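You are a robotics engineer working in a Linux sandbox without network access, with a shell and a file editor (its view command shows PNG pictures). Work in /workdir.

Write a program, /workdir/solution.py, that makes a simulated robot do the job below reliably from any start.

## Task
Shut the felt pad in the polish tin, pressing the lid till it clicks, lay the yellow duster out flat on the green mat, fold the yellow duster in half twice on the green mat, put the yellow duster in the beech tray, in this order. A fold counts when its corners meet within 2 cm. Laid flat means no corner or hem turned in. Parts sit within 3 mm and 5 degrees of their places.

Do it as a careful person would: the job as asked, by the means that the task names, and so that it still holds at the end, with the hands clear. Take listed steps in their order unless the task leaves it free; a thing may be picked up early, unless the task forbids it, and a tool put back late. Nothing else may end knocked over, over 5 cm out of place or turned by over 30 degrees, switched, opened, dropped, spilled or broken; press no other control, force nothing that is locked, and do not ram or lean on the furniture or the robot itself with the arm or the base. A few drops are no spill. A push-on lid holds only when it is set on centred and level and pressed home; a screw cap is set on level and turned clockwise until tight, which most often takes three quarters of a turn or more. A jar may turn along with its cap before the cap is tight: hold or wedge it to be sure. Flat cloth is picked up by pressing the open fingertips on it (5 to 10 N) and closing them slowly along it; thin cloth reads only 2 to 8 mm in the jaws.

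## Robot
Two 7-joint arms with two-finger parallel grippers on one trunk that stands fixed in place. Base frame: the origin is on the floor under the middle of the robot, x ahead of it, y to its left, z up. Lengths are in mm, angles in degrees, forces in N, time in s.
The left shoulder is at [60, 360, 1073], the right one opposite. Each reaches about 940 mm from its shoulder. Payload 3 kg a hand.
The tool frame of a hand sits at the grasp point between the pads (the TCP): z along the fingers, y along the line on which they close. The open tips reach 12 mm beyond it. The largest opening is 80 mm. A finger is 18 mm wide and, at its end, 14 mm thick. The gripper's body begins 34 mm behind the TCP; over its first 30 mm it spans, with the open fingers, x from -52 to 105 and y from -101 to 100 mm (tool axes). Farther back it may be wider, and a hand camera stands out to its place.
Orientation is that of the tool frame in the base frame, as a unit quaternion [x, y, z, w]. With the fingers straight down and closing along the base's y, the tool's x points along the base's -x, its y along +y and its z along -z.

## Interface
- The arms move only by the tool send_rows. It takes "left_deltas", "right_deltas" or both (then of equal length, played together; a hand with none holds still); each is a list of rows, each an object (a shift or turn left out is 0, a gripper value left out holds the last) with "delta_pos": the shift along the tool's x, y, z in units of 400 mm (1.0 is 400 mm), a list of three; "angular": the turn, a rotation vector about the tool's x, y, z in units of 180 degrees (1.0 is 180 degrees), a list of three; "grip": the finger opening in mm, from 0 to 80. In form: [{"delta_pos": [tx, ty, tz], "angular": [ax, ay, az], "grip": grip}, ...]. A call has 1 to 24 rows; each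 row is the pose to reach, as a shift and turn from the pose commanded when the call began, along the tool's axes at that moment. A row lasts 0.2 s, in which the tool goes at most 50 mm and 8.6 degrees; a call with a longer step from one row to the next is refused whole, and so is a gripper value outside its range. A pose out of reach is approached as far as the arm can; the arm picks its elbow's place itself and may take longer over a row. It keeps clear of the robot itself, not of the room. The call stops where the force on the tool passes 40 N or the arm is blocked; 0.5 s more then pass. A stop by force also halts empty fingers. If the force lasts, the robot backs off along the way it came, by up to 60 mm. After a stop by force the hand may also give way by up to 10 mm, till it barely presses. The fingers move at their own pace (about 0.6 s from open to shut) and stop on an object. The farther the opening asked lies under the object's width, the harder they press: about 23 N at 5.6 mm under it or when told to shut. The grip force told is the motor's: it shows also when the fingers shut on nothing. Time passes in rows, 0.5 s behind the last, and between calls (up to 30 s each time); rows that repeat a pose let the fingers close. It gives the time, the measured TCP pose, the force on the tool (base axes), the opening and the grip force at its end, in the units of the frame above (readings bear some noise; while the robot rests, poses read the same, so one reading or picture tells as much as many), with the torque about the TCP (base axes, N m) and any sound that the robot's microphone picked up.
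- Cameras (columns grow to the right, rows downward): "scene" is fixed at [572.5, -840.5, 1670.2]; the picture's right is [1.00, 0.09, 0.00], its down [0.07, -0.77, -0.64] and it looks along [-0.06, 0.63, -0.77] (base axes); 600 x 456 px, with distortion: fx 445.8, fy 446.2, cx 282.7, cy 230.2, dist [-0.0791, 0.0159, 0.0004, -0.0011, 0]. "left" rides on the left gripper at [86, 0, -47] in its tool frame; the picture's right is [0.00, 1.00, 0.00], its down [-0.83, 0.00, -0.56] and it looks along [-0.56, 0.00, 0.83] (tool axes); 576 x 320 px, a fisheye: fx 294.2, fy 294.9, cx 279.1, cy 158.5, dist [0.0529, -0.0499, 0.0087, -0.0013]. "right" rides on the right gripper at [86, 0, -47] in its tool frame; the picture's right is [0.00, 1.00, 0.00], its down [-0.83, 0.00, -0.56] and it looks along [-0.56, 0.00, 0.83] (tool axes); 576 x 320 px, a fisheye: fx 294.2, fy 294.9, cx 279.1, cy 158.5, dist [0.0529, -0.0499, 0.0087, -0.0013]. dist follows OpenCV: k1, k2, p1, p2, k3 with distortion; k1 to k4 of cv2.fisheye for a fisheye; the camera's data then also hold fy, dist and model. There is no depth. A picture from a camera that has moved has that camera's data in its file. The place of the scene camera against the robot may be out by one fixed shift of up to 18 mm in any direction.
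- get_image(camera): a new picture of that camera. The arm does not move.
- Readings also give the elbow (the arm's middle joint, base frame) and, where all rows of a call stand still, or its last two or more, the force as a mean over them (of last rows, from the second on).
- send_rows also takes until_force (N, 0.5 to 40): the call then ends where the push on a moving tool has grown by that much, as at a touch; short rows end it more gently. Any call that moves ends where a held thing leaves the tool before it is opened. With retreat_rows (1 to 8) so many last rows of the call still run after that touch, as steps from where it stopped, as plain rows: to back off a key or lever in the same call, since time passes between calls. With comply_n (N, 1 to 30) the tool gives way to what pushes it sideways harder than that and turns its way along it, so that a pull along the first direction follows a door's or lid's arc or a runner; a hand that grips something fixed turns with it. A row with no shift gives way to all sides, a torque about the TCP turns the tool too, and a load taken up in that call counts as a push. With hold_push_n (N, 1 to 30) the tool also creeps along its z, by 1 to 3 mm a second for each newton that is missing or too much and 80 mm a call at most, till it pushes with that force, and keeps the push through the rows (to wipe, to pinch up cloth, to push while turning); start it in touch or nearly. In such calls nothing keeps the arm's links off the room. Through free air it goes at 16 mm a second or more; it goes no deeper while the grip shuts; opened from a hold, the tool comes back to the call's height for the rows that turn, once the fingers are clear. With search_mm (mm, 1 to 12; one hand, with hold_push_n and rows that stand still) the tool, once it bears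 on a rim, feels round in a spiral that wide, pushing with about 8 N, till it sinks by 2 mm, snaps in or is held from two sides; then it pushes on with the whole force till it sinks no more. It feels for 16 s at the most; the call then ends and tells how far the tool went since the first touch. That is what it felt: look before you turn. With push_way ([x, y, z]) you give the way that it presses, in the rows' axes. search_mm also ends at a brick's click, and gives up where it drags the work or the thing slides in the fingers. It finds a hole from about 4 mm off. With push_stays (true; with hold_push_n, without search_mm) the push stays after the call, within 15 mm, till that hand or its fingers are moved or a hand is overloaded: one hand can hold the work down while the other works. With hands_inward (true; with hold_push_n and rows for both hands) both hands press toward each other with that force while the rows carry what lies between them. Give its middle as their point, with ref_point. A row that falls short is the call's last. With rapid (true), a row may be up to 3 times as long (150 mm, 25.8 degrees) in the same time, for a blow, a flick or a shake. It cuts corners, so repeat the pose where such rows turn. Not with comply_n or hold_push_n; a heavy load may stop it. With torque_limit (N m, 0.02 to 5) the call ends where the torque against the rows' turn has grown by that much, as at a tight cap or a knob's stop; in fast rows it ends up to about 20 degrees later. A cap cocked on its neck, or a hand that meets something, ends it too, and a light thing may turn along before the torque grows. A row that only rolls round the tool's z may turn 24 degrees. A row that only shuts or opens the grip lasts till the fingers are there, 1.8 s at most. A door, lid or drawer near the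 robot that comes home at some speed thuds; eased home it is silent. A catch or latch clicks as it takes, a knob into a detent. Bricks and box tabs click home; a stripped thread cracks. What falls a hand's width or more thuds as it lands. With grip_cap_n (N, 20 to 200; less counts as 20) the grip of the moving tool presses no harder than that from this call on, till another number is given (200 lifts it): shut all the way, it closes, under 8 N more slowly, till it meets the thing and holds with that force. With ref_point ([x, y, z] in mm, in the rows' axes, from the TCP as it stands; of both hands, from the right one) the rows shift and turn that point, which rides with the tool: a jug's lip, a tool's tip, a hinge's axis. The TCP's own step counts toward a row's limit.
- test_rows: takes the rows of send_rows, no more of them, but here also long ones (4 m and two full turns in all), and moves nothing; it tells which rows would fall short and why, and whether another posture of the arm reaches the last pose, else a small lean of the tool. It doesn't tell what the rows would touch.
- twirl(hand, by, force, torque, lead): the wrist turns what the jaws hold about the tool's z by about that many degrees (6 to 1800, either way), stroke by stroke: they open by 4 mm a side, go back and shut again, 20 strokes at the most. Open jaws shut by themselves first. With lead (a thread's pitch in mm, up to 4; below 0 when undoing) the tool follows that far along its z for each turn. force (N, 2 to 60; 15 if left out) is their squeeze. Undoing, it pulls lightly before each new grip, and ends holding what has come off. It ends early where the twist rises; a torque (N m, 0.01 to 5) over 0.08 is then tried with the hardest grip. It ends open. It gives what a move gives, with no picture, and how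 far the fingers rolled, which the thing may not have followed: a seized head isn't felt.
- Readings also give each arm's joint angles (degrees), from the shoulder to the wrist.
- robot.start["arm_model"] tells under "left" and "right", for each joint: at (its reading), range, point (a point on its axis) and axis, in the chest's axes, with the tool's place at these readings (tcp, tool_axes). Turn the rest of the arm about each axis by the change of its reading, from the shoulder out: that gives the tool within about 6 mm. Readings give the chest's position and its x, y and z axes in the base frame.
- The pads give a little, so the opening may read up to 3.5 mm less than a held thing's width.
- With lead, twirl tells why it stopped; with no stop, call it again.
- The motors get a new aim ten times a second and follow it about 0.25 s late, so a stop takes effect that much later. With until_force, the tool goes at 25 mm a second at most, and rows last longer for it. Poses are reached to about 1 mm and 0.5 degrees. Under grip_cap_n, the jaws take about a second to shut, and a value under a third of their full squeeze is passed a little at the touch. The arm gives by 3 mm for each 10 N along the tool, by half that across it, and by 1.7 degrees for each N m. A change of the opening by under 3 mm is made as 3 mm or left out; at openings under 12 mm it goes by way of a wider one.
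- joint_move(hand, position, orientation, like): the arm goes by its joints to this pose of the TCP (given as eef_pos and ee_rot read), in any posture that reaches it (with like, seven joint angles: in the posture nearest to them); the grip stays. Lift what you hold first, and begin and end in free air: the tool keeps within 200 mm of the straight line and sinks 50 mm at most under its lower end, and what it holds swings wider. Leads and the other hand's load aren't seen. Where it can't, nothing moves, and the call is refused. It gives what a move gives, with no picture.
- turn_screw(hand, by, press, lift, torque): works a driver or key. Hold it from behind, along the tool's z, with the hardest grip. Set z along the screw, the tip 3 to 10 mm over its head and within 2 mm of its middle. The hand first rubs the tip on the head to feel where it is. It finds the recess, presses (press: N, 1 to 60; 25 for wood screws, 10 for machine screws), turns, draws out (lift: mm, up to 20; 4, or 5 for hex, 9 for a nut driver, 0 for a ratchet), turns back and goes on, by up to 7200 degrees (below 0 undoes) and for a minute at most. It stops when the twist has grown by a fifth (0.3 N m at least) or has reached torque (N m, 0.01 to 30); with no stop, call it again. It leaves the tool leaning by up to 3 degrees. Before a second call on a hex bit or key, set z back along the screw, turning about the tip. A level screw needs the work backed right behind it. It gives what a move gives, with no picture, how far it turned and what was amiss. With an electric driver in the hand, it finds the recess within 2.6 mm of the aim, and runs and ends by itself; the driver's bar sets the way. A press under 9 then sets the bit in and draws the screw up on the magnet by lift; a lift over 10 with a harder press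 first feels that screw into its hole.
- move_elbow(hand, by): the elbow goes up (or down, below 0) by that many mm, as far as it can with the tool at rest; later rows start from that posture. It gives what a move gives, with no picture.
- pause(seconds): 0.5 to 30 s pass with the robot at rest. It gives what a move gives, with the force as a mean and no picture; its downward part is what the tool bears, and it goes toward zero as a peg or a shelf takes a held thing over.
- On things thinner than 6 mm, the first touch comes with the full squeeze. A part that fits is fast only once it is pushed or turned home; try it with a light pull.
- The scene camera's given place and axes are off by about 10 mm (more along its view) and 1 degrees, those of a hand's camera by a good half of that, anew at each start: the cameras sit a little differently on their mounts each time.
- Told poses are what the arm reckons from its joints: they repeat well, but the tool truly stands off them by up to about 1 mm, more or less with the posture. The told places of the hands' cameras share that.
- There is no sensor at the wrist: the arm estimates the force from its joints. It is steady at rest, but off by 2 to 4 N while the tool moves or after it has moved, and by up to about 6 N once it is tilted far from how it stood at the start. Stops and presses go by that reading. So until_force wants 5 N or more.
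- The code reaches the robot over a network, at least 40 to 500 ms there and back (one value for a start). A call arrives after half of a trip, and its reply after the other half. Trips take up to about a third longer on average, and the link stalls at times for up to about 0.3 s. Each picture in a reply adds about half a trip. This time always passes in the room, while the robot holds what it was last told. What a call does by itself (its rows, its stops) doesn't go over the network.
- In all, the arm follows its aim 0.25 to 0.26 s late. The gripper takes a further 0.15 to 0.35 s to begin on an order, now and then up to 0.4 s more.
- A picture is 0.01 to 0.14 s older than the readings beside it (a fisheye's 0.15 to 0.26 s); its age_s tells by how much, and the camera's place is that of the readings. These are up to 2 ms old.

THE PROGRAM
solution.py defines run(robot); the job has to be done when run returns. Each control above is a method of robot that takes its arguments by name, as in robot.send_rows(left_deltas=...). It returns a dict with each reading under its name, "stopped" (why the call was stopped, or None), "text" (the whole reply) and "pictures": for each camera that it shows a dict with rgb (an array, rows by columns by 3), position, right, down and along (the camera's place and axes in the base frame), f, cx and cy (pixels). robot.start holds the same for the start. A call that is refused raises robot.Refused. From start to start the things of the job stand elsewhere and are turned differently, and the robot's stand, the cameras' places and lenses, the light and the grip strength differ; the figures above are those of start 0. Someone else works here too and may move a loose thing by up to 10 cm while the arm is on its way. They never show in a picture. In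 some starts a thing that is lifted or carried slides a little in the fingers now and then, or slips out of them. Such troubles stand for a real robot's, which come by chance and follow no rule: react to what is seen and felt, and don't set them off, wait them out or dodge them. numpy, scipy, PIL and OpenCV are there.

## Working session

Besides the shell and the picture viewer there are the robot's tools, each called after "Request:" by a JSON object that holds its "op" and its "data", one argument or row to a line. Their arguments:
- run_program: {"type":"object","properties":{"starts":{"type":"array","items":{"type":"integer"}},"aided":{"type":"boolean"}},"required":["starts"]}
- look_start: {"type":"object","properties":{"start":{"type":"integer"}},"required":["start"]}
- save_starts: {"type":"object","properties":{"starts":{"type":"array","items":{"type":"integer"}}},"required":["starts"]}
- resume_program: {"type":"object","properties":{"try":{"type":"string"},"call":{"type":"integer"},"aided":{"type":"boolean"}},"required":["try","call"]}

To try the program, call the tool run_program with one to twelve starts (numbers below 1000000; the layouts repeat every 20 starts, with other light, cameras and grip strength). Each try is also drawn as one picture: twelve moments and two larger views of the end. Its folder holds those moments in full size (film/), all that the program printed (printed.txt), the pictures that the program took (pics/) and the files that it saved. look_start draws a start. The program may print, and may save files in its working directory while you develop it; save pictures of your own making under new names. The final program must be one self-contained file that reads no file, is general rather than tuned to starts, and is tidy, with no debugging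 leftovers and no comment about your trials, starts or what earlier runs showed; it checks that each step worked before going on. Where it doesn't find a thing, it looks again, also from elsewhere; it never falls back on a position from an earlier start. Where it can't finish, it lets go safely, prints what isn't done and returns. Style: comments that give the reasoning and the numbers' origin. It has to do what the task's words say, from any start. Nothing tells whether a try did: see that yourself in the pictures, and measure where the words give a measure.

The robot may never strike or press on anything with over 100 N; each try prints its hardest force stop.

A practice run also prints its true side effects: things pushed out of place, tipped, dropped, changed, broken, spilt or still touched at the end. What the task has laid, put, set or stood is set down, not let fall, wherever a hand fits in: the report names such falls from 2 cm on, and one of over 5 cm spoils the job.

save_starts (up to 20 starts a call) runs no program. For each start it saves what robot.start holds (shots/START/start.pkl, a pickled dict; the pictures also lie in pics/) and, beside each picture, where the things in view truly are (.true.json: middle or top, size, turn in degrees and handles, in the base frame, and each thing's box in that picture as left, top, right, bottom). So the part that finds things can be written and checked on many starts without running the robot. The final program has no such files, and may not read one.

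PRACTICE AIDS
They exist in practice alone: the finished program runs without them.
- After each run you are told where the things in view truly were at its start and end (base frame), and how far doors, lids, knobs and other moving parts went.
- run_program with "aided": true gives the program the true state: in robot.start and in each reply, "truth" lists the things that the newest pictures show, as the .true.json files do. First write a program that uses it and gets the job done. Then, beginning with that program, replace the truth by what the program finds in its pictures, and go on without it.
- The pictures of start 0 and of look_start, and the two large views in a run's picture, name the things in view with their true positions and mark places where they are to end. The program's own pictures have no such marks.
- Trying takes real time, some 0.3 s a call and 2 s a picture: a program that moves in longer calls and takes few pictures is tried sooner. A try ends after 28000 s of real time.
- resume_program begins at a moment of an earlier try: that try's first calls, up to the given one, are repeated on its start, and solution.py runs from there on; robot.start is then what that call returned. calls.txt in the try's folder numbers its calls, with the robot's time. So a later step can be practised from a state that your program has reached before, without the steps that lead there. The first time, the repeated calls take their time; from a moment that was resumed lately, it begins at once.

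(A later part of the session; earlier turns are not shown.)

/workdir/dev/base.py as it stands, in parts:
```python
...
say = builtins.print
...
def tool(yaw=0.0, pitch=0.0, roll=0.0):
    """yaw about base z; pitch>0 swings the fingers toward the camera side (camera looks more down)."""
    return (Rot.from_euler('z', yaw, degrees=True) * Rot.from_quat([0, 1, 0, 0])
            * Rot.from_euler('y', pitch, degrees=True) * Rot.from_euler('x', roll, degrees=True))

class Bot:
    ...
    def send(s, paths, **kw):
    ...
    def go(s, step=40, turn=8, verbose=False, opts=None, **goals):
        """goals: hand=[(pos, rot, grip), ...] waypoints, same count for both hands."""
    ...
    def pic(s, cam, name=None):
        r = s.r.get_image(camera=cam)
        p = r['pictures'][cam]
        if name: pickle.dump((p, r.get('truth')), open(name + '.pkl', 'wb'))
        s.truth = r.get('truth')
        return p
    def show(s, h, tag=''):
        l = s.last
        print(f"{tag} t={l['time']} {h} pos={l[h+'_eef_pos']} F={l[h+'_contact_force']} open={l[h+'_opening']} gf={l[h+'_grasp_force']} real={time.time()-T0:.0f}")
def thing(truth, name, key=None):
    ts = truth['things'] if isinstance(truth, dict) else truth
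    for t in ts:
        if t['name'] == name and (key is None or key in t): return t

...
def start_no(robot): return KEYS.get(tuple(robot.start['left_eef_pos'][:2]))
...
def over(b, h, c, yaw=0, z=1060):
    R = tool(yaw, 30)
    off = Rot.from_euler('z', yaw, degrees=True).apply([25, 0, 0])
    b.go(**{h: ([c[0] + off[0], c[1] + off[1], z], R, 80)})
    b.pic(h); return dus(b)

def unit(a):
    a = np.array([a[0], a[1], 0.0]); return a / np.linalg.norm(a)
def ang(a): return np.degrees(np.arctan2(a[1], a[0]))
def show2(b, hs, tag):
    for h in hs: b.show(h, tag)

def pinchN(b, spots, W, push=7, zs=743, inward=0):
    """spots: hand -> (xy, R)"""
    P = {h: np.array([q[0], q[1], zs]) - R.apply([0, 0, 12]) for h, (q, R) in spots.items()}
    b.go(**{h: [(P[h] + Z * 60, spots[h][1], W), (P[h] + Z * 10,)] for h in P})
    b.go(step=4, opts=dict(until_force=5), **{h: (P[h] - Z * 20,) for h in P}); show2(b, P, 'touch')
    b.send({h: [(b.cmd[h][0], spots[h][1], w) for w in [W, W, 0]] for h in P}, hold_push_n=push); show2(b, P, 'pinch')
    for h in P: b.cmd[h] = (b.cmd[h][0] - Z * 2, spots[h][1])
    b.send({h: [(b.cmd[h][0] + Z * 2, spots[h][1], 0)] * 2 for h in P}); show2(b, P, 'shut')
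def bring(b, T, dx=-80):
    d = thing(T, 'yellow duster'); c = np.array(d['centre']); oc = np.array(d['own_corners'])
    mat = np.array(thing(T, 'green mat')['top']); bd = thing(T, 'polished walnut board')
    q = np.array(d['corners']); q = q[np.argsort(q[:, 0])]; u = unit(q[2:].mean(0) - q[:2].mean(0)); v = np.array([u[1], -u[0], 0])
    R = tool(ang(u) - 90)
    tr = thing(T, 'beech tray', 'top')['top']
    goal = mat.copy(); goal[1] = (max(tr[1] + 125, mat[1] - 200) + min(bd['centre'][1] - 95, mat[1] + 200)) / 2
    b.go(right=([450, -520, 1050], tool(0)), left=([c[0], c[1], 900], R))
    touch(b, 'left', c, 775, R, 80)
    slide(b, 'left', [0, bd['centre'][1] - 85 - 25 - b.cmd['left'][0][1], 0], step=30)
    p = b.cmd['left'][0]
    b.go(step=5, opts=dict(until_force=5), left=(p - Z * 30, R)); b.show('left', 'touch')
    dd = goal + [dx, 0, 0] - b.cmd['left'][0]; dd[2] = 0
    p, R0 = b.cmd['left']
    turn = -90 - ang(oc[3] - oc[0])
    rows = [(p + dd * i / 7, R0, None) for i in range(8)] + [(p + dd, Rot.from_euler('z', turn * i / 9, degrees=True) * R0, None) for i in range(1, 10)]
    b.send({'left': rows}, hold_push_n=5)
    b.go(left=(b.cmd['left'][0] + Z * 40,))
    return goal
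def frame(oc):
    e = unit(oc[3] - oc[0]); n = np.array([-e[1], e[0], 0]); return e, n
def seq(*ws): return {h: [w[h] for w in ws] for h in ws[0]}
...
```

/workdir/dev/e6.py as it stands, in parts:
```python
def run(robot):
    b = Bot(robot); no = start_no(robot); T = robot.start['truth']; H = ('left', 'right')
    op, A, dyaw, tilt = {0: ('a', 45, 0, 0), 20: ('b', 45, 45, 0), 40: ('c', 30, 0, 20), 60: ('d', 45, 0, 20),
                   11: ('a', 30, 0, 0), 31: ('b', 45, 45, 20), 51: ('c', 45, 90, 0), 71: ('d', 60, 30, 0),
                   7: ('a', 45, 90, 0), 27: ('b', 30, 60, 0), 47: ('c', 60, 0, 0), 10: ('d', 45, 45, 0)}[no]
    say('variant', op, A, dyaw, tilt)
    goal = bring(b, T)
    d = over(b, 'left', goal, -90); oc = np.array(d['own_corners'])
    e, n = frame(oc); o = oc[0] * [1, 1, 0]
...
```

View /workdir/viz/a.png

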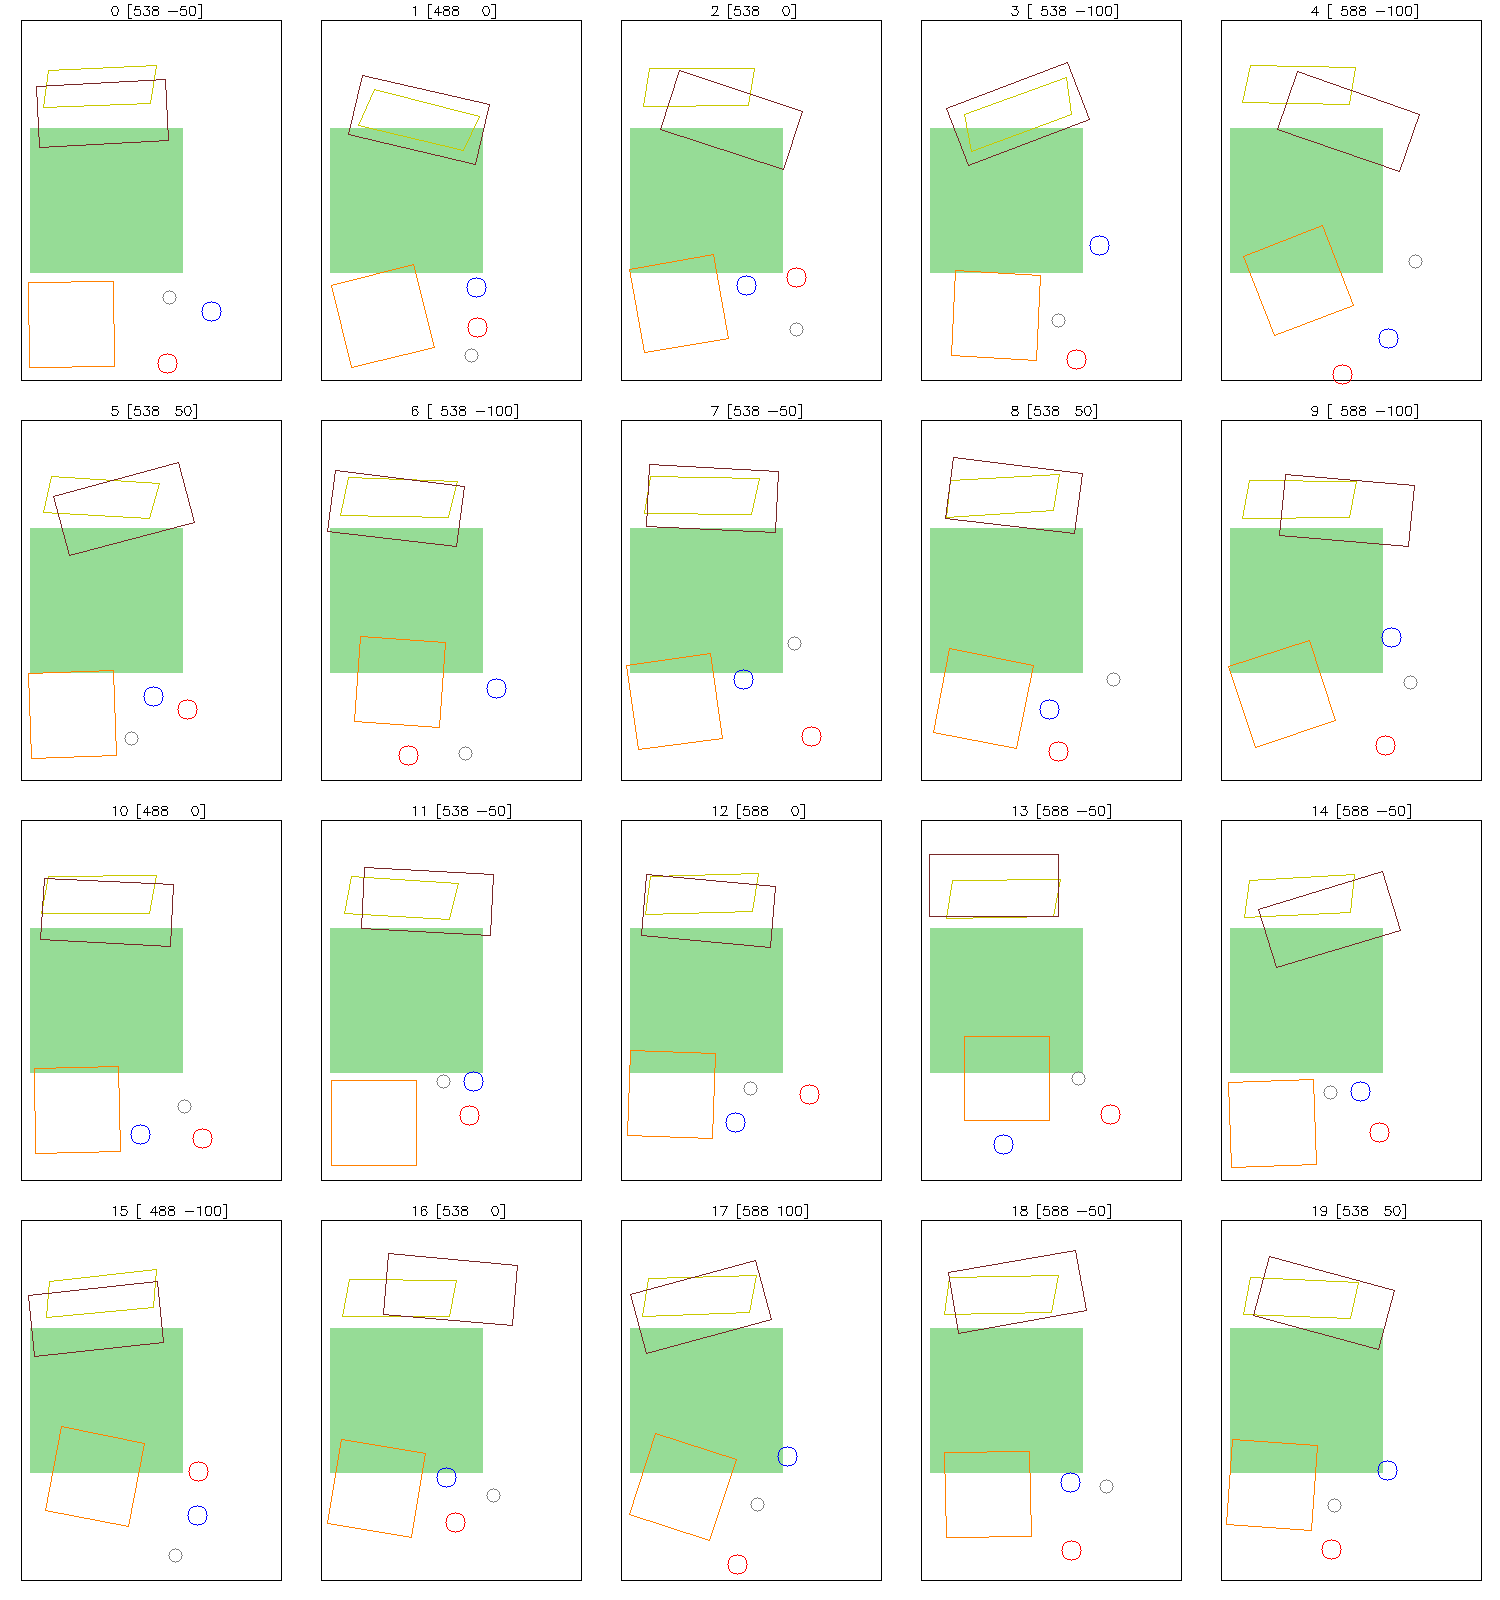

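```bash
cd /workdir; python - <<'E'
s=open('dev/e6.py').read()
s=s[:s.index('def run(robot)')]
s=s.replace("dd = goal + [dx, 0, 0] - b.cmd","dd = goal + [dx, 22, 0] - b.cmd")
s+='''
def st(b, tag, out=False):
    d = thing(b.last['truth'], 'yellow duster')
    if d:
        oc = np.array(d['own_corners']); D = lambda i, j: int(np.linalg.norm(oc[i] - oc[j]))
        (say if out else print)('  >', tag, b.last['time'], np.int_(oc).tolist(), d['lies_open'], d['top_z'], 'd01,32,03,12', D(0, 1), D(3, 2), D(0, 3), D(1, 2))
def look(b, goal):
    b.go(right=([450, goal[1] - 380, 1000], tool(45)), left=([goal[0], goal[1] + 100, 1000], tool(-90)))
    return over(b, 'left', goal, -90)
def ready(b, sp, z=900):
    b.go(left=([sp['left'][0][0], sp['left'][0][1], z + 50], sp['left'][1]))
    b.go(**{h: ([q[0], q[1], z], R) for h, (q, R) in sp.items()})
'''
open('dev/lib1.py','w').write(s)
E
cat > dev/e7.py <<'E'
SG = (('left', 1), ('right', -1))
def run(robot):
    b = Bot(robot); no = start_no(robot); T = robot.start['truth']; H = ('left', 'right')
    op, shake, W1, W2 = {0: ('c', 0, 40, 80), 20: ('cc', 1, 40, 80), 40: ('tt', 2, 40, 60), 60: ('cc', 0, 60, 80),
                   11: ('cc', 2, 40, 60), 31: ('tt', 1, 60, 80), 51: ('c', 1, 40, 80), 71: ('c', 2, 60, 60),
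                   7: ('tt', 0, 40, 80), 27: ('cc', 1, 60, 60), 18: ('c', 2, 40, 80), 10: ('cc', 2, 40, 80)}[no]
    say('variant', op, shake, W1, W2)
    goal = bring(b, T)
    d = over(b, 'left', goal, -90); oc = np.array(d['own_corners'])
    e, n = frame(oc); o = oc[0] * [1, 1, 0]
    P = lambda s, t, z=0: o + s * e + t * n + Z * z
    if op == 'c':
        R = tool(ang(n) - 90)
        pinchN(b, {'left': (P(135, -3), R)}, 44, zs=746)
        b.go(step=30, left=[(P(135 + t * .14, t, 755 + z), R, 0) for t, z in [(15, 60), (85, 100), (150, 75), (185, 12)]])
        b.go(left=[(None, None, 44), (b.cmd['left'][0] + Z * 50,)])
    else:
        if op == 'cc':
            a = {'left': (15, 16), 'right': (215, -15)}; z1 = {'left': (35, 188), 'right': (240, 163)}; hh = 88
        else:
            a = {'left': (-8, 42), 'right': (215, 35)}; z1 = {'left': (30, 278), 'right': (253, 268)}; hh = 115
        sp = {h: (P(*a[h]), tool(ang(n) - sg * 90)) for h, sg in SG}
        ready(b, sp); pinchN(b, sp, 44 if op == 'cc' else 38, zs=746)
        def w(k, z): return {h: (P(*(np.array(a[h]) * (1 - k) + np.array(z1[h]) * k), 755 + z), sp[h][1], 0) for h in H}
        b.go(step=30, **seq(w(.12, hh * .65), w(.5, hh), w(.85, hh * .7), w(1, 10))); show2(b, H, 'opened')
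        b.go(**{h: [(None, None, 44), (b.cmd[h][0] + Z * 50,)] for h in H})
    d = look(b, goal); st(b, 'opened', 1); oc = np.array(d['own_corners'])
    if np.linalg.norm(oc[3] - oc[0]) < 280: return
    W = 38; A = 45; a = np.radians(A)
    du, dv = 26 * np.cos(a) + 3 + 3 * np.sin(a), 26 * np.sin(a) + 3 + 5 * np.cos(a)
    half = 150 - du - W / 2 * np.cos(a) + 3
    e, n = frame(oc)
    sp = {'left': (oc[0] + du * e + dv * n, tool(ang(n) - A)), 'right': (oc[3] - du * e + dv * n, tool(ang(n) + A))}
    ready(b, sp); pinchN(b, sp, W)
    if min(b.last[h + '_opening'] for h in H) < 1: say('missed'); return
    def at(x, z, g=0, w=0): return {h: ([x, goal[1] + sg * (half + w), z], tool(-sg * A), g) for h, sg in SG}
    x0 = (oc[0][0] + oc[3][0]) / 2; X = goal[0] + 150
    b.go(step=30, **seq(at(x0 + 60, 900), at(X, 1090))); show2(b, H, 'lifted'); st(b, 'lifted')
    for i in range(2): b.last = robot.pause(seconds=0.5); st(b, 'pause')
    if shake:
        ws = [at(X + dx, 1090 + dz) for dx, dz in ([(-70, 0), (70, 0)] * 3 + [(0, 0)] * 2 if shake == 1 else [(0, 120), (0, 0), (0, 0)] * 2 + [(0, 0)] * 2)]
        b.send(seq(*ws) and {h: [(np.array(w[h][0]), w[h][1], 0) for w in ws] for h in H}, rapid=True); st(b, 'shaken'); show2(b, H, 'shaken')
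        b.last = robot.pause(seconds=0.5); st(b, 'pause')
    b.pic('scene')
    b.go(step=25, **seq(at(X - 30, 1030), at(X - 110, 945), at(goal[0] - 90, 800), at(goal[0] - 135, 757))); st(b, 'down')
    b.go(**seq(at(goal[0] - 135, 757, W + 4, 12), at(goal[0] - 135, 757, W + 4, 12), at(goal[0] - 135, 800, W + 4, 15)))
    d = look(b, goal); st(b, 'laid', 1); oc = np.array(d['own_corners']) * [1, 1, 0]
    if d['lies_open'] < 0.9: return
    # fold 1
    mL, mR = (oc[0] + oc[1]) / 2, (oc[3] + oc[2]) / 2; e = unit(mR - mL); n = np.array([-e[1], e[0], 0])
    sp = {'left': (mL + 22 * e, tool(ang(n) - 90)), 'right': (mR - 22 * e, tool(ang(n) + 90))}
    ready(b, sp); pinchN(b, sp, W1)
    half = np.linalg.norm(mR - mL) / 2 - 22
    def at(x, z, g=0): return {h: ([x, goal[1] + sg * half, z], tool(-sg * 90), g) for h, sg in SG}
    x0 = (mL[0] + mR[0]) / 2
    b.go(step=25, **seq(at(x0, 930), at(goal[0] + 110, 925))); st(b, 'hang1'); show2(b, H, 'hang1')
    b.pic('scene')
    xe = goal[0] - 75
    b.go(step=20, **seq(at(goal[0] + 80, 885), at(xe + 30, 775), at(xe, 760))); st(b, 'down1')
    b.go(step=10, **seq(at(xe - 5, 762, 30), at(xe - 10, 770, 30), at(xe - 15, 810, 30)))
    d = look(b, goal); st(b, 'fold1', 1); oc = np.array(d['own_corners']) * [1, 1, 0]
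    # fold 2
    mL, mR = (oc[0] + oc[1]) / 2, (oc[3] + oc[2]) / 2; e = unit(mR - mL); n = np.array([-e[1], e[0], 0])
    q = (mL + mR) / 2 - 68 * n; R = tool(ang(n))
    b.go(left=([q[0], q[1], 900], R)); pinchN(b, {'left': (q, R)}, W2, zs=745)
    def at(y, z, g=0): return ([goal[0], y, z], tool(0), g)
    b.go(step=25, left=[([q[0], q[1], 925], R, 0), at(goal[1] + 110, 925)]); st(b, 'hang2'); b.show('left', 'hang2')
    b.pic('scene')
    ye = goal[1] - 65
    b.go(step=20, left=[at(goal[1] + 80, 875), at(ye + 30, 778), at(ye, 765)]); st(b, 'down2')
    b.go(step=10, left=[at(ye - 5, 767, 40), at(ye - 15, 775, 40), at(ye - 25, 820, 40)])
    d = look(b, goal); st(b, 'fold2', 1)
E
cat dev/mk.sh; sh dev/mk.sh dev/base.py dev/lib1.py dev/e7.py; python -c "import ast;ast.parse(open('solution.py').read())"; grep -c "def run" solution.py
```

```text
#!/bin/bash
cd /workdir; cat "$@" > solution.py; python3 -m py_compile solution.py
1
```

Request:
{"op": "run_program", "data": {
  "starts": [0,20,40,60,11,31,51,71,7,27,18,10],
  "aided": true
}}

```text
start 0: the program ran to its end; ended at 84 s after 33 calls; force stops 0; side effects: none; picture: runs/009_start0/film.png
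truly, at the start (base frame, mm): polish tin middle [829.0, -361.0, 760.0], turned -110.0 degrees; felt pad middle [713.0, -320.0, 749.0], turned -162.0 degrees; red tin lid middle [707.0, -504.0, 748.0], turned 170.0 degrees; yellow duster middle [519.0, 266.0, 761.0], its own corners [[399.0, 205.0, 761.0], [348.0, 266.0, 761.0], [641.0, 329.0, 749.0], [691.0, 262.0, 761.0]], 37% lying open; green mat top [538.0, -50.0, 740.0], turned -90.0 degrees; beech tray top [441.0, -396.0, 746.0], turned -89.0 degrees; polished walnut board middle [527.0, 191.0, 750.0], turned -87.0 degrees; raised ash panel middle [563.0, 435.0, 808.0], turned -90.0 degrees; raised ash panel middle [633.0, 435.0, 808.0], turned -90.0 degrees; beech tray middle [441.0, -396.0, 753.0], turned -89.0 degrees
truly, at the end (base frame, mm): polish tin middle [829.0, -361.0, 760.0], turned -110.0 degrees; felt pad middle [713.0, -320.0, 749.0], turned -162.0 degrees; red tin lid middle [707.0, -504.0, 748.0], turned 170.0 degrees; yellow duster middle [520.0, -92.0, 746.0], its own corners [[369.0, 63.0, 749.0], [605.0, 38.0, 741.0], [573.0, -209.0, 741.0], [370.0, -236.0, 741.0]], 82% lying open; green mat top [538.0, -50.0, 740.0], turned -90.0 degrees; beech tray top [441.0, -396.0, 746.0], turned -89.0 degrees; beech tray middle [441.0, -396.0, 753.0], turned -89.0 degrees; polished walnut board middle [527.0, 191.0, 750.0], turned -87.0 degrees
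variant c 0 40 80
  > opened 43.1 [[429, 45, 741], [515, -7, 745], [580, -212, 741], [451, -248, 749]] 0.47 789.0 d01,32,03,12 100 134 293 215
  > laid 83.3 [[369, 63, 749], [605, 38, 741], [573, -209, 741], [370, -236, 741]] 0.82 771.0 d01,32,03,12 237 204 299 249

start 20: the program ran to its end; ended at 56 s after 26 calls; force stops 0; side effects: pk cloth is still touched; picture: runs/009_start20/film.png
truly, at the start (base frame, mm): polish tin middle [829.0, -361.0, 760.0], turned -110.0 degrees; felt pad middle [713.0, -320.0, 749.0], turned -162.0 degrees; red tin lid middle [707.0, -504.0, 748.0], turned 170.0 degrees; yellow duster middle [519.0, 266.0, 761.0], its own corners [[399.0, 205.0, 761.0], [348.0, 266.0, 761.0], [641.0, 329.0, 749.0], [691.0, 262.0, 761.0]], 37% lying open; green mat top [538.0, -50.0, 740.0], turned -90.0 degrees; beech tray top [441.0, -396.0, 746.0], turned -89.0 degrees; beech tray middle [441.0, -396.0, 753.0], turned -89.0 degrees; polished walnut board middle [527.0, 191.0, 750.0], turned -87.0 degrees; raised ash panel middle [563.0, 435.0, 808.0], turned -90.0 degrees; oak end rail middle [418.0, 410.0, 750.0], turned -91.0 degrees
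truly, at the end (base frame, mm): polish tin middle [829.0, -361.0, 760.0], turned -110.0 degrees; felt pad middle [713.0, -320.0, 749.0], turned -162.0 degrees; red tin lid middle [707.0, -504.0, 748.0], turned 170.0 degrees; yellow duster middle [572.0, -86.0, 746.0], its own corners [[437.0, 53.0, 763.0], [621.0, 57.0, 741.0], [615.0, -219.0, 741.0], [438.0, -238.0, 741.0]], 72% lying open; green mat top [538.0, -50.0, 740.0], turned -90.0 degrees; beech tray top [441.0, -396.0, 746.0], turned -89.0 degrees; polished walnut board middle [527.0, 191.0, 750.0], turned -87.0 degrees; beech tray middle [441.0, -396.0, 753.0], turned -89.0 degrees; oak end rail middle [418.0, 410.0, 750.0], turned -91.0 degrees; raised ash panel middle [563.0, 435.0, 808.0], turned -90.0 degrees; raised ash panel middle [633.0, 435.0, 808.0], turned -90.0 degrees; oak double grooved rail middle [418.0, 480.0, 750.0], turned -88.0 degrees
variant cc 1 40 80
  > opened 40.9 [[427, 62, 741], [621, 57, 741], [615, -219, 741], [441, -241, 741]] 0.72 775.0 d01,32,03,12 194 175 303 276
missed

start 40: the program ran to its end; ended at 90 s after 37 calls; force stops 0; side effects: none; picture: runs/009_start40/film.png
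truly, at the start (base frame, mm): polish tin middle [829.0, -361.0, 760.0], turned -110.0 degrees; felt pad middle [713.0, -320.0, 749.0], turned -162.0 degrees; red tin lid middle [707.0, -504.0, 748.0], turned 170.0 degrees; yellow duster middle [519.0, 266.0, 761.0], its own corners [[399.0, 205.0, 761.0], [348.0, 266.0, 761.0], [641.0, 329.0, 749.0], [691.0, 262.0, 761.0]], 37% lying open; green mat top [538.0, -50.0, 740.0], turned -90.0 degrees; beech tray top [441.0, -396.0, 746.0], turned -89.0 degrees; polished walnut board middle [527.0, 191.0, 750.0], turned -87.0 degrees; beech tray middle [441.0, -396.0, 753.0], turned -89.0 degrees; raised ash panel middle [563.0, 435.0, 808.0], turned -90.0 degrees; oak end rail middle [418.0, 410.0, 750.0], turned -91.0 degrees
truly, at the end (base frame, mm): polish tin middle [829.0, -361.0, 760.0], turned -110.0 degrees; felt pad middle [713.0, -320.0, 749.0], turned -162.0 degrees; red tin lid middle [707.0, -504.0, 748.0], turned 170.0 degrees; yellow duster middle [517.0, -80.0, 745.0], its own corners [[371.0, 71.0, 751.0], [645.0, 80.0, 746.0], [653.0, -229.0, 741.0], [376.0, -228.0, 747.0]], 86% lying open; green mat top [538.0, -50.0, 740.0], turned -90.0 degrees; beech tray top [441.0, -396.0, 746.0], turned -89.0 degrees; beech tray middle [441.0, -396.0, 753.0], turned -89.0 degrees; polished walnut board middle [527.0, 191.0, 750.0], turned -87.0 degrees
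variant tt 2 40 60
  > opened 48.6 [[456, 54, 741], [750, 59, 741], [758, -241, 741], [453, -244, 741]] 0.97 754.0 d01,32,03,12 294 305 298 300
  > laid 89.4 [[371, 71, 751], [645, 80, 746], [653, -229, 741], [376, -228, 747]] 0.86 772.0 d01,32,03,12 274 277 299 309

start 60: the program ran to its end; ended at 61 s after 26 calls; force stops 0; side effects: pk cloth is still touched; picture: runs/009_start60/film.png
truly, at the start (base frame, mm): polish tin middle [829.0, -361.0, 760.0], turned -110.0 degrees; felt pad middle [713.0, -320.0, 749.0], turned -162.0 degrees; red tin lid middle [707.0, -504.0, 748.0], turned 170.0 degrees; yellow duster middle [519.0, 266.0, 761.0], its own corners [[399.0, 205.0, 761.0], [348.0, 266.0, 761.0], [641.0, 329.0, 749.0], [691.0, 262.0, 761.0]], 37% lying open; green mat top [538.0, -50.0, 740.0], turned -90.0 degrees; beech tray top [441.0, -396.0, 746.0], turned -89.0 degrees; polished walnut board middle [527.0, 191.0, 750.0], turned -87.0 degrees; beech tray middle [441.0, -396.0, 753.0], turned -89.0 degrees; raised ash panel middle [563.0, 435.0, 808.0], turned -90.0 degrees; raised ash panel middle [633.0, 435.0, 808.0], turned -90.0 degrees; oak end rail middle [418.0, 410.0, 750.0], turned -91.0 degrees; oak double grooved rail middle [418.0, 480.0, 750.0], turned -88.0 degrees
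truly, at the end (base frame, mm): polish tin middle [829.0, -361.0, 760.0], turned -110.0 degrees; felt pad middle [713.0, -320.0, 749.0], turned -162.0 degrees; red tin lid middle [707.0, -504.0, 748.0], turned 170.0 degrees; yellow duster middle [570.0, -87.0, 746.0], its own corners [[441.0, 52.0, 769.0], [657.0, 52.0, 741.0], [600.0, -223.0, 742.0], [435.0, -236.0, 741.0]], 68% lying open; green mat top [538.0, -50.0, 740.0], turned -90.0 degrees; beech tray top [441.0, -396.0, 746.0], turned -89.0 degrees; polished walnut board middle [527.0, 191.0, 750.0], turned -87.0 degrees; beech tray middle [441.0, -396.0, 753.0], turned -89.0 degrees; oak end rail middle [418.0, 410.0, 750.0], turned -91.0 degrees; raised ash panel middle [563.0, 435.0, 808.0], turned -90.0 degrees; raised ash panel middle [633.0, 435.0, 808.0], turned -90.0 degrees; oak double grooved rail middle [418.0, 480.0, 750.0], turned -88.0 degrees
variant cc 0 60 80
  > opened 45.2 [[433, 63, 742], [657, 52, 741], [602, -220, 741], [439, -241, 741]] 0.76 773.0 d01,32,03,12 224 164 304 277
missed

start 11: the program ran to its end; ended at 154 s after 62 calls; force stops 0; side effects: none; picture: runs/009_start11/film.png
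truly, at the start (base frame, mm): polish tin middle [725.0, -276.0, 760.0], turned 112.0 degrees; felt pad middle [642.0, -276.0, 749.0], turned 106.0 degrees; red tin lid middle [712.0, -372.0, 748.0], turned -146.0 degrees; yellow duster middle [521.0, 235.0, 763.0], its own corners [[398.0, 184.0, 753.0], [355.0, 250.0, 741.0], [648.0, 290.0, 773.0], [692.0, 215.0, 761.0]], 37% lying open; green mat top [538.0, -50.0, 740.0], turned -90.0 degrees; beech tray top [448.0, -391.0, 746.0], turned -90.0 degrees; polished walnut board middle [597.0, 223.0, 750.0], turned -93.0 degrees; raised ash panel middle [563.0, 435.0, 808.0], turned -90.0 degrees; raised ash panel middle [633.0, 435.0, 808.0], turned -90.0 degrees; beech tray middle [448.0, -391.0, 753.0], turned -90.0 degrees; oak end rail middle [418.0, 410.0, 750.0], turned -91.0 degrees; oak double grooved rail middle [418.0, 480.0, 750.0], turned -88.0 degrees
truly, at the end (base frame, mm): polish tin middle [725.0, -276.0, 760.0], turned 112.0 degrees; felt pad middle [642.0, -276.0, 749.0], turned 106.0 degrees; red tin lid middle [712.0, -372.0, 748.0], turned -146.0 degrees; yellow duster middle [543.0, -72.0, 749.0], its own corners [[614.0, -1.0, 741.0], [615.0, -2.0, 748.0], [627.0, -24.0, 741.0], [596.0, 20.0, 741.0]], 28% lying open; green mat top [538.0, -50.0, 740.0], turned -90.0 degrees; beech tray top [448.0, -391.0, 746.0], turned -90.0 degrees; beech tray middle [448.0, -391.0, 753.0], turned -90.0 degrees; polished walnut board middle [597.0, 223.0, 750.0], turned -93.0 degrees
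variant cc 2 40 60
  > opened 47.4 [[427, 47, 741], [593, 87, 741], [662, -198, 741], [491, -248, 741]] 0.63 781.0 d01,32,03,12 170 178 301 293
  > laid 90.3 [[371, 86, 747], [656, 101, 753], [670, -208, 741], [371, -214, 742]] 0.94 759.0 d01,32,03,12 285 299 300 309
  > fold1 123.7 [[600, 93, 743], [594, 95, 754], [597, -216, 743], [595, -216, 741]] 0.52 758.0 d01,32,03,12 12 2 309 311
  > fold2 153.3 [[614, -1, 741], [615, -2, 748], [627, -24, 741], [596, 20, 741]] 0.28 780.0 d01,32,03,12 7 53 27 26

start 31: the program ran to its end; ended at 62 s after 26 calls; force stops 0; side effects: pk cloth is still touched; picture: runs/009_start31/film.png
truly, at the start (base frame, mm): polish tin middle [725.0, -276.0, 760.0], turned 112.0 degrees; felt pad middle [642.0, -276.0, 749.0], turned 106.0 degrees; red tin lid middle [712.0, -372.0, 748.0], turned -146.0 degrees; yellow duster middle [521.0, 235.0, 763.0], its own corners [[398.0, 184.0, 753.0], [355.0, 250.0, 741.0], [648.0, 290.0, 773.0], [692.0, 215.0, 761.0]], 37% lying open; green mat top [538.0, -50.0, 740.0], turned -90.0 degrees; beech tray top [448.0, -391.0, 746.0], turned -90.0 degrees; beech tray middle [448.0, -391.0, 753.0], turned -90.0 degrees; polished walnut board middle [597.0, 223.0, 750.0], turned -93.0 degrees; raised ash panel middle [563.0, 435.0, 808.0], turned -90.0 degrees; raised ash panel middle [633.0, 435.0, 808.0], turned -90.0 degrees; oak end rail middle [418.0, 410.0, 750.0], turned -91.0 degrees
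truly, at the end (base frame, mm): polish tin middle [725.0, -276.0, 760.0], turned 112.0 degrees; felt pad middle [642.0, -276.0, 749.0], turned 106.0 degrees; red tin lid middle [712.0, -372.0, 748.0], turned -146.0 degrees; yellow duster middle [603.0, -79.0, 743.0], its own corners [[453.0, 63.0, 754.0], [750.0, 77.0, 741.0], [750.0, -230.0, 741.0], [450.0, -221.0, 741.0]], 90% lying open; green mat top [538.0, -50.0, 740.0], turned -90.0 degrees; beech tray top [448.0, -391.0, 746.0], turned -90.0 degrees; beech tray middle [448.0, -391.0, 753.0], turned -90.0 degrees; polished walnut board middle [597.0, 223.0, 750.0], turned -93.0 degrees; oak end rail middle [418.0, 410.0, 750.0], turned -91.0 degrees; raised ash panel middle [563.0, 435.0, 808.0], turned -90.0 degrees; raised ash panel middle [633.0, 435.0, 808.0], turned -90.0 degrees; oak double grooved rail middle [418.0, 480.0, 750.0], turned -88.0 degrees
variant tt 1 60 80
  > opened 44.7 [[459, 72, 741], [757, 75, 741], [759, -222, 741], [454, -226, 741]] 0.94 763.0 d01,32,03,12 298 305 298 297
missed

start 51: the program ran to its end; ended at 39 s after 18 calls; force stops 0; side effects: none; picture: runs/009_start51/film.png
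truly, at the start (base frame, mm): polish tin middle [725.0, -277.0, 760.0], turned 112.0 degrees; felt pad middle [642.0, -276.0, 749.0], turned 106.0 degrees; red tin lid middle [711.0, -372.0, 748.0], turned -146.0 degrees; yellow duster middle [521.0, 235.0, 763.0], its own corners [[398.0, 184.0, 753.0], [355.0, 249.0, 741.0], [648.0, 290.0, 773.0], [692.0, 214.0, 761.0]], 37% lying open; green mat top [538.0, -50.0, 740.0], turned -90.0 degrees; beech tray top [448.0, -391.0, 746.0], turned -90.0 degrees; beech tray middle [448.0, -391.0, 753.0], turned -90.0 degrees; polished walnut board middle [598.0, 223.0, 750.0], turned -93.0 degrees; raised ash panel middle [633.0, 435.0, 808.0], turned -90.0 degrees; raised ash panel middle [563.0, 435.0, 808.0], turned -90.0 degrees; oak end rail middle [418.0, 410.0, 750.0], turned -91.0 degrees
truly, at the end (base frame, mm): polish tin middle [725.0, -277.0, 760.0], turned 112.0 degrees; felt pad middle [642.0, -276.0, 749.0], turned 106.0 degrees; red tin lid middle [711.0, -372.0, 748.0], turned -146.0 degrees; yellow duster middle [547.0, -63.0, 748.0], its own corners [[438.0, 62.0, 741.0], [516.0, 35.0, 754.0], [517.0, -149.0, 752.0], [441.0, -202.0, 755.0]], 46% lying open; green mat top [538.0, -50.0, 740.0], turned -90.0 degrees; beech tray top [448.0, -391.0, 746.0], turned -90.0 degrees; beech tray middle [448.0, -391.0, 753.0], turned -90.0 degrees; polished walnut board middle [598.0, 223.0, 750.0], turned -93.0 degrees
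variant c 1 40 80
  > opened 38.6 [[438, 62, 741], [516, 35, 754], [517, -149, 752], [441, -202, 755]] 0.46 777.0 d01,32,03,12 83 92 264 184

start 71: the program ran to its end; ended at 36 s after 18 calls; force stops 0; side effects: none; picture: runs/009_start71/film.png
truly, at the start (base frame, mm): polish tin middle [725.0, -276.0, 760.0], turned 112.0 degrees; felt pad middle [642.0, -276.0, 749.0], turned 106.0 degrees; red tin lid middle [712.0, -372.0, 748.0], turned -146.0 degrees; yellow duster middle [521.0, 235.0, 763.0], its own corners [[398.0, 184.0, 753.0], [355.0, 250.0, 741.0], [648.0, 290.0, 773.0], [692.0, 215.0, 761.0]], 37% lying open; green mat top [538.0, -50.0, 740.0], turned -90.0 degrees; beech tray top [448.0, -391.0, 746.0], turned -90.0 degrees; polished walnut board middle [597.0, 223.0, 750.0], turned -93.0 degrees; beech tray middle [448.0, -391.0, 753.0], turned -90.0 degrees; raised ash panel middle [633.0, 435.0, 808.0], turned -90.0 degrees; raised ash panel middle [563.0, 435.0, 808.0], turned -90.0 degrees
truly, at the end (base frame, mm): polish tin middle [725.0, -276.0, 760.0], turned 112.0 degrees; felt pad middle [642.0, -276.0, 749.0], turned 106.0 degrees; red tin lid middle [712.0, -372.0, 748.0], turned -146.0 degrees; yellow duster middle [542.0, -72.0, 749.0], its own corners [[439.0, 63.0, 741.0], [496.0, -12.0, 745.0], [512.0, -145.0, 751.0], [443.0, -202.0, 755.0]], 40% lying open; green mat top [538.0, -50.0, 740.0], turned -90.0 degrees; beech tray top [448.0, -391.0, 746.0], turned -90.0 degrees; beech tray middle [448.0, -391.0, 753.0], turned -90.0 degrees; polished walnut board middle [597.0, 223.0, 750.0], turned -93.0 degrees
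variant c 2 60 60
  > opened 35.8 [[439, 63, 741], [496, -12, 745], [512, -145, 751], [443, -202, 755]] 0.4 779.0 d01,32,03,12 94 89 265 134

start 7: the program ran to its end; ended at 59 s after 26 calls; force stops 0; side effects: pk cloth is still touched; picture: runs/009_start7/film.png
truly, at the start (base frame, mm): polish tin middle [642.0, -272.0, 760.0], turned -67.0 degrees; felt pad middle [783.0, -170.0, 749.0], turned 77.0 degrees; red tin lid middle [829.0, -428.0, 748.0], turned -153.0 degrees; yellow duster middle [524.0, 241.0, 765.0], its own corners [[401.0, 184.0, 761.0], [354.0, 247.0, 759.0], [649.0, 301.0, 774.0], [696.0, 228.0, 761.0]], 37% lying open; green mat top [538.0, -50.0, 740.0], turned -90.0 degrees; beech tray top [449.0, -333.0, 746.0], turned -82.0 degrees; polished walnut board middle [555.0, 231.0, 750.0], turned -93.0 degrees; raised ash panel middle [563.0, 435.0, 808.0], turned -90.0 degrees; raised ash panel middle [633.0, 435.0, 808.0], turned -90.0 degrees; oak end rail middle [418.0, 410.0, 750.0], turned -91.0 degrees
truly, at the end (base frame, mm): polish tin middle [642.0, -272.0, 760.0], turned -67.0 degrees; felt pad middle [783.0, -170.0, 749.0], turned 77.0 degrees; red tin lid middle [829.0, -428.0, 748.0], turned -153.0 degrees; yellow duster middle [607.0, -53.0, 742.0], its own corners [[457.0, 93.0, 742.0], [754.0, 100.0, 743.0], [753.0, -205.0, 743.0], [446.0, -195.0, 741.0]], 94% lying open; green mat top [538.0, -50.0, 740.0], turned -90.0 degrees; beech tray top [449.0, -335.0, 746.0], turned -82.0 degrees; beech tray middle [449.0, -335.0, 753.0], turned -82.0 degrees; polished walnut board middle [555.0, 231.0, 750.0], turned -93.0 degrees; oak end rail middle [418.0, 410.0, 750.0], turned -91.0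 degrees; raised ash panel middle [563.0, 435.0, 808.0], turned -90.0 degrees; raised ash panel middle [633.0, 435.0, 808.0], turned -90.0 degrees; oak double grooved rail middle [418.0, 480.0, 750.0], turned -88.0 degrees
variant tt 0 40 80
  > opened 47.2 [[462, 98, 741], [757, 91, 741], [752, -206, 745], [450, -201, 741]] 0.97 755.0 d01,32,03,12 295 302 299 297
missed

start 27: the program ran to its end; ended at 53 s after 26 calls; force stops 1, the hardest at 40 N; side effects: pk tray is still touched; picture: runs/009_start27/film.png
truly, at the start (base frame, mm): polish tin middle [642.0, -272.0, 760.0], turned -67.0 degrees; felt pad middle [783.0, -171.0, 749.0], turned 77.0 degrees; red tin lid middle [829.0, -429.0, 748.0], turned -153.0 degrees; yellow duster middle [524.0, 240.0, 765.0], its own corners [[401.0, 184.0, 761.0], [354.0, 247.0, 759.0], [649.0, 301.0, 774.0], [696.0, 228.0, 761.0]], 37% lying open; green mat top [538.0, -50.0, 740.0], turned -90.0 degrees; beech tray top [449.0, -334.0, 746.0], turned -82.0 degrees; polished walnut board middle [555.0, 231.0, 750.0], turned -93.0 degrees; beech tray middle [449.0, -334.0, 753.0], turned -82.0 degrees; raised ash panel middle [563.0, 435.0, 808.0], turned -90.0 degrees; raised ash panel middle [633.0, 435.0, 808.0], turned -90.0 degrees; oak end rail middle [418.0, 410.0, 750.0], turned -91.0 degrees
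truly, at the end (base frame, mm): polish tin middle [642.0, -272.0, 760.0], turned -67.0 degrees; felt pad middle [783.0, -171.0, 749.0], turned 77.0 degrees; red tin lid middle [829.0, -429.0, 748.0], turned -153.0 degrees; yellow duster middle [573.0, -60.0, 746.0], its own corners [[437.0, 75.0, 741.0], [660.0, 99.0, 741.0], [598.0, -189.0, 741.0], [456.0, -195.0, 745.0]], 60% lying open; green mat top [538.0, -50.0, 740.0], turned -90.0 degrees; beech tray top [441.0, -325.0, 746.0], turned -80.0 degrees; beech tray middle [441.0, -325.0, 753.0], turned -80.0 degrees; polished walnut board middle [555.0, 231.0, 750.0], turned -93.0 degrees; oak end rail middle [418.0, 410.0, 750.0], turned -91.0 degrees; raised ash panel middle [563.0, 435.0, 808.0], turned -90.0 degrees; raised ash panel middle [633.0, 435.0, 808.0], turned -90.0 degrees; oak double grooved rail middle [418.0, 480.0, 750.0], turned -88.0 degrees
variant cc 1 60 60
  > opened 42.5 [[437, 75, 741], [660, 99, 741], [598, -189, 741], [460, -211, 747]] 0.62 769.0 d01,32,03,12 224 139 286 294
missed

start 18: the program ran to its end; ended at 38 s after 18 calls; force stops 2, the hardest at 40 N; side effects: none; picture: runs/009_start18/film.png
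truly, at the start (base frame, mm): polish tin middle [766.0, -279.0, 760.0], turned -110.0 degrees; felt pad middle [866.0, -290.0, 749.0], turned 103.0 degrees; red tin lid middle [770.0, -467.0, 748.0], turned -6.0 degrees; yellow duster middle [572.0, 242.0, 764.0], its own corners [[452.0, 181.0, 761.0], [408.0, 244.0, 743.0], [694.0, 308.0, 773.0], [744.0, 237.0, 761.0]], 37% lying open; green mat top [588.0, -50.0, 740.0], turned -90.0 degrees; beech tray top [537.0, -312.0, 746.0], turned -89.0 degrees; polished walnut board middle [618.0, 251.0, 750.0], turned -80.0 degrees; raised ash panel middle [613.0, 435.0, 808.0], turned -90.0 degrees; raised ash panel middle [683.0, 435.0, 808.0], turned -90.0 degrees; oak end rail middle [468.0, 410.0, 750.0], turned -91.0 degrees; oak double grooved rail middle [468.0, 480.0, 750.0], turned -88.0 degrees
truly, at the end (base frame, mm): polish tin middle [766.0, -279.0, 760.0], turned -110.0 degrees; felt pad middle [866.0, -290.0, 749.0], turned 103.0 degrees; red tin lid middle [770.0, -467.0, 748.0], turned -6.0 degrees; yellow duster middle [560.0, 208.0, 765.0], its own corners [[443.0, 83.0, 741.0], [475.0, 150.0, 764.0], [670.0, 245.0, 762.0], [709.0, 142.0, 750.0]], 41% lying open; green mat top [588.0, -50.0, 740.0], turned -90.0 degrees; beech tray top [537.0, -312.0, 746.0], turned -89.0 degrees; beech tray middle [537.0, -312.0, 753.0], turned -89.0 degrees; polished walnut board middle [618.0, 251.0, 750.0], turned -80.0 degrees
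variant c 2 40 80
  > opened 37.9 [[443, 83, 741], [475, 150, 764], [670, 245, 762], [709, 142, 750]] 0.41 795.0 d01,32,03,12 77 110 272 216

start 10: the program ran to its end; ended at 58 s after 26 calls; force stops 1, the hardest at 40 N; side effects: pk tray is still touched; picture: runs/009_start10/film.png
truly, at the start (base frame, mm): polish tin middle [582.0, -373.0, 760.0], turned -51.0 degrees; felt pad middle [704.0, -296.0, 749.0], turned -123.0 degrees; red tin lid middle [755.0, -384.0, 748.0], turned 90.0 degrees; yellow duster middle [467.0, 292.0, 764.0], its own corners [[344.0, 233.0, 761.0], [297.0, 298.0, 759.0], [591.0, 354.0, 770.0], [639.0, 281.0, 761.0]], 37% lying open; green mat top [488.0, 0.0, 740.0], turned -90.0 degrees; beech tray top [407.0, -306.0, 746.0], turned -89.0 degrees; beech tray middle [407.0, -306.0, 753.0], turned -89.0 degrees; polished walnut board middle [490.0, 244.0, 750.0], turned -93.0 degrees; raised ash panel middle [583.0, 485.0, 808.0], turned -90.0 degrees; raised ash panel middle [513.0, 485.0, 808.0], turned -90.0 degrees
truly, at the end (base frame, mm): polish tin middle [582.0, -373.0, 760.0], turned -51.0 degrees; felt pad middle [704.0, -296.0, 749.0], turned -123.0 degrees; red tin lid middle [755.0, -384.0, 748.0], turned 90.0 degrees; yellow duster middle [513.0, -27.0, 746.0], its own corners [[378.0, 120.0, 741.0], [634.0, 120.0, 741.0], [560.0, -169.0, 741.0], [383.0, -175.0, 741.0]], 72% lying open; green mat top [488.0, 0.0, 740.0], turned -90.0 degrees; beech tray top [396.0, -294.0, 746.0], turned -87.0 degrees; beech tray middle [396.0, -294.0, 753.0], turned -87.0 degrees; polished walnut board middle [490.0, 244.0, 750.0], turned -93.0 degrees; oak end rail middle [368.0, 460.0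, 750.0], turned -91.0 degrees; raised ash panel middle [513.0, 485.0, 808.0], turned -90.0 degrees; raised ash panel middle [583.0, 485.0, 808.0], turned -90.0 degrees; oak double grooved rail middle [368.0, 530.0, 750.0], turned -88.0 degrees
variant cc 2 40 80
  > opened 45.4 [[378, 120, 741], [634, 120, 741], [560, -169, 741], [390, -186, 741]] 0.72 772.0 d01,32,03,12 256 170 306 298
missed
```

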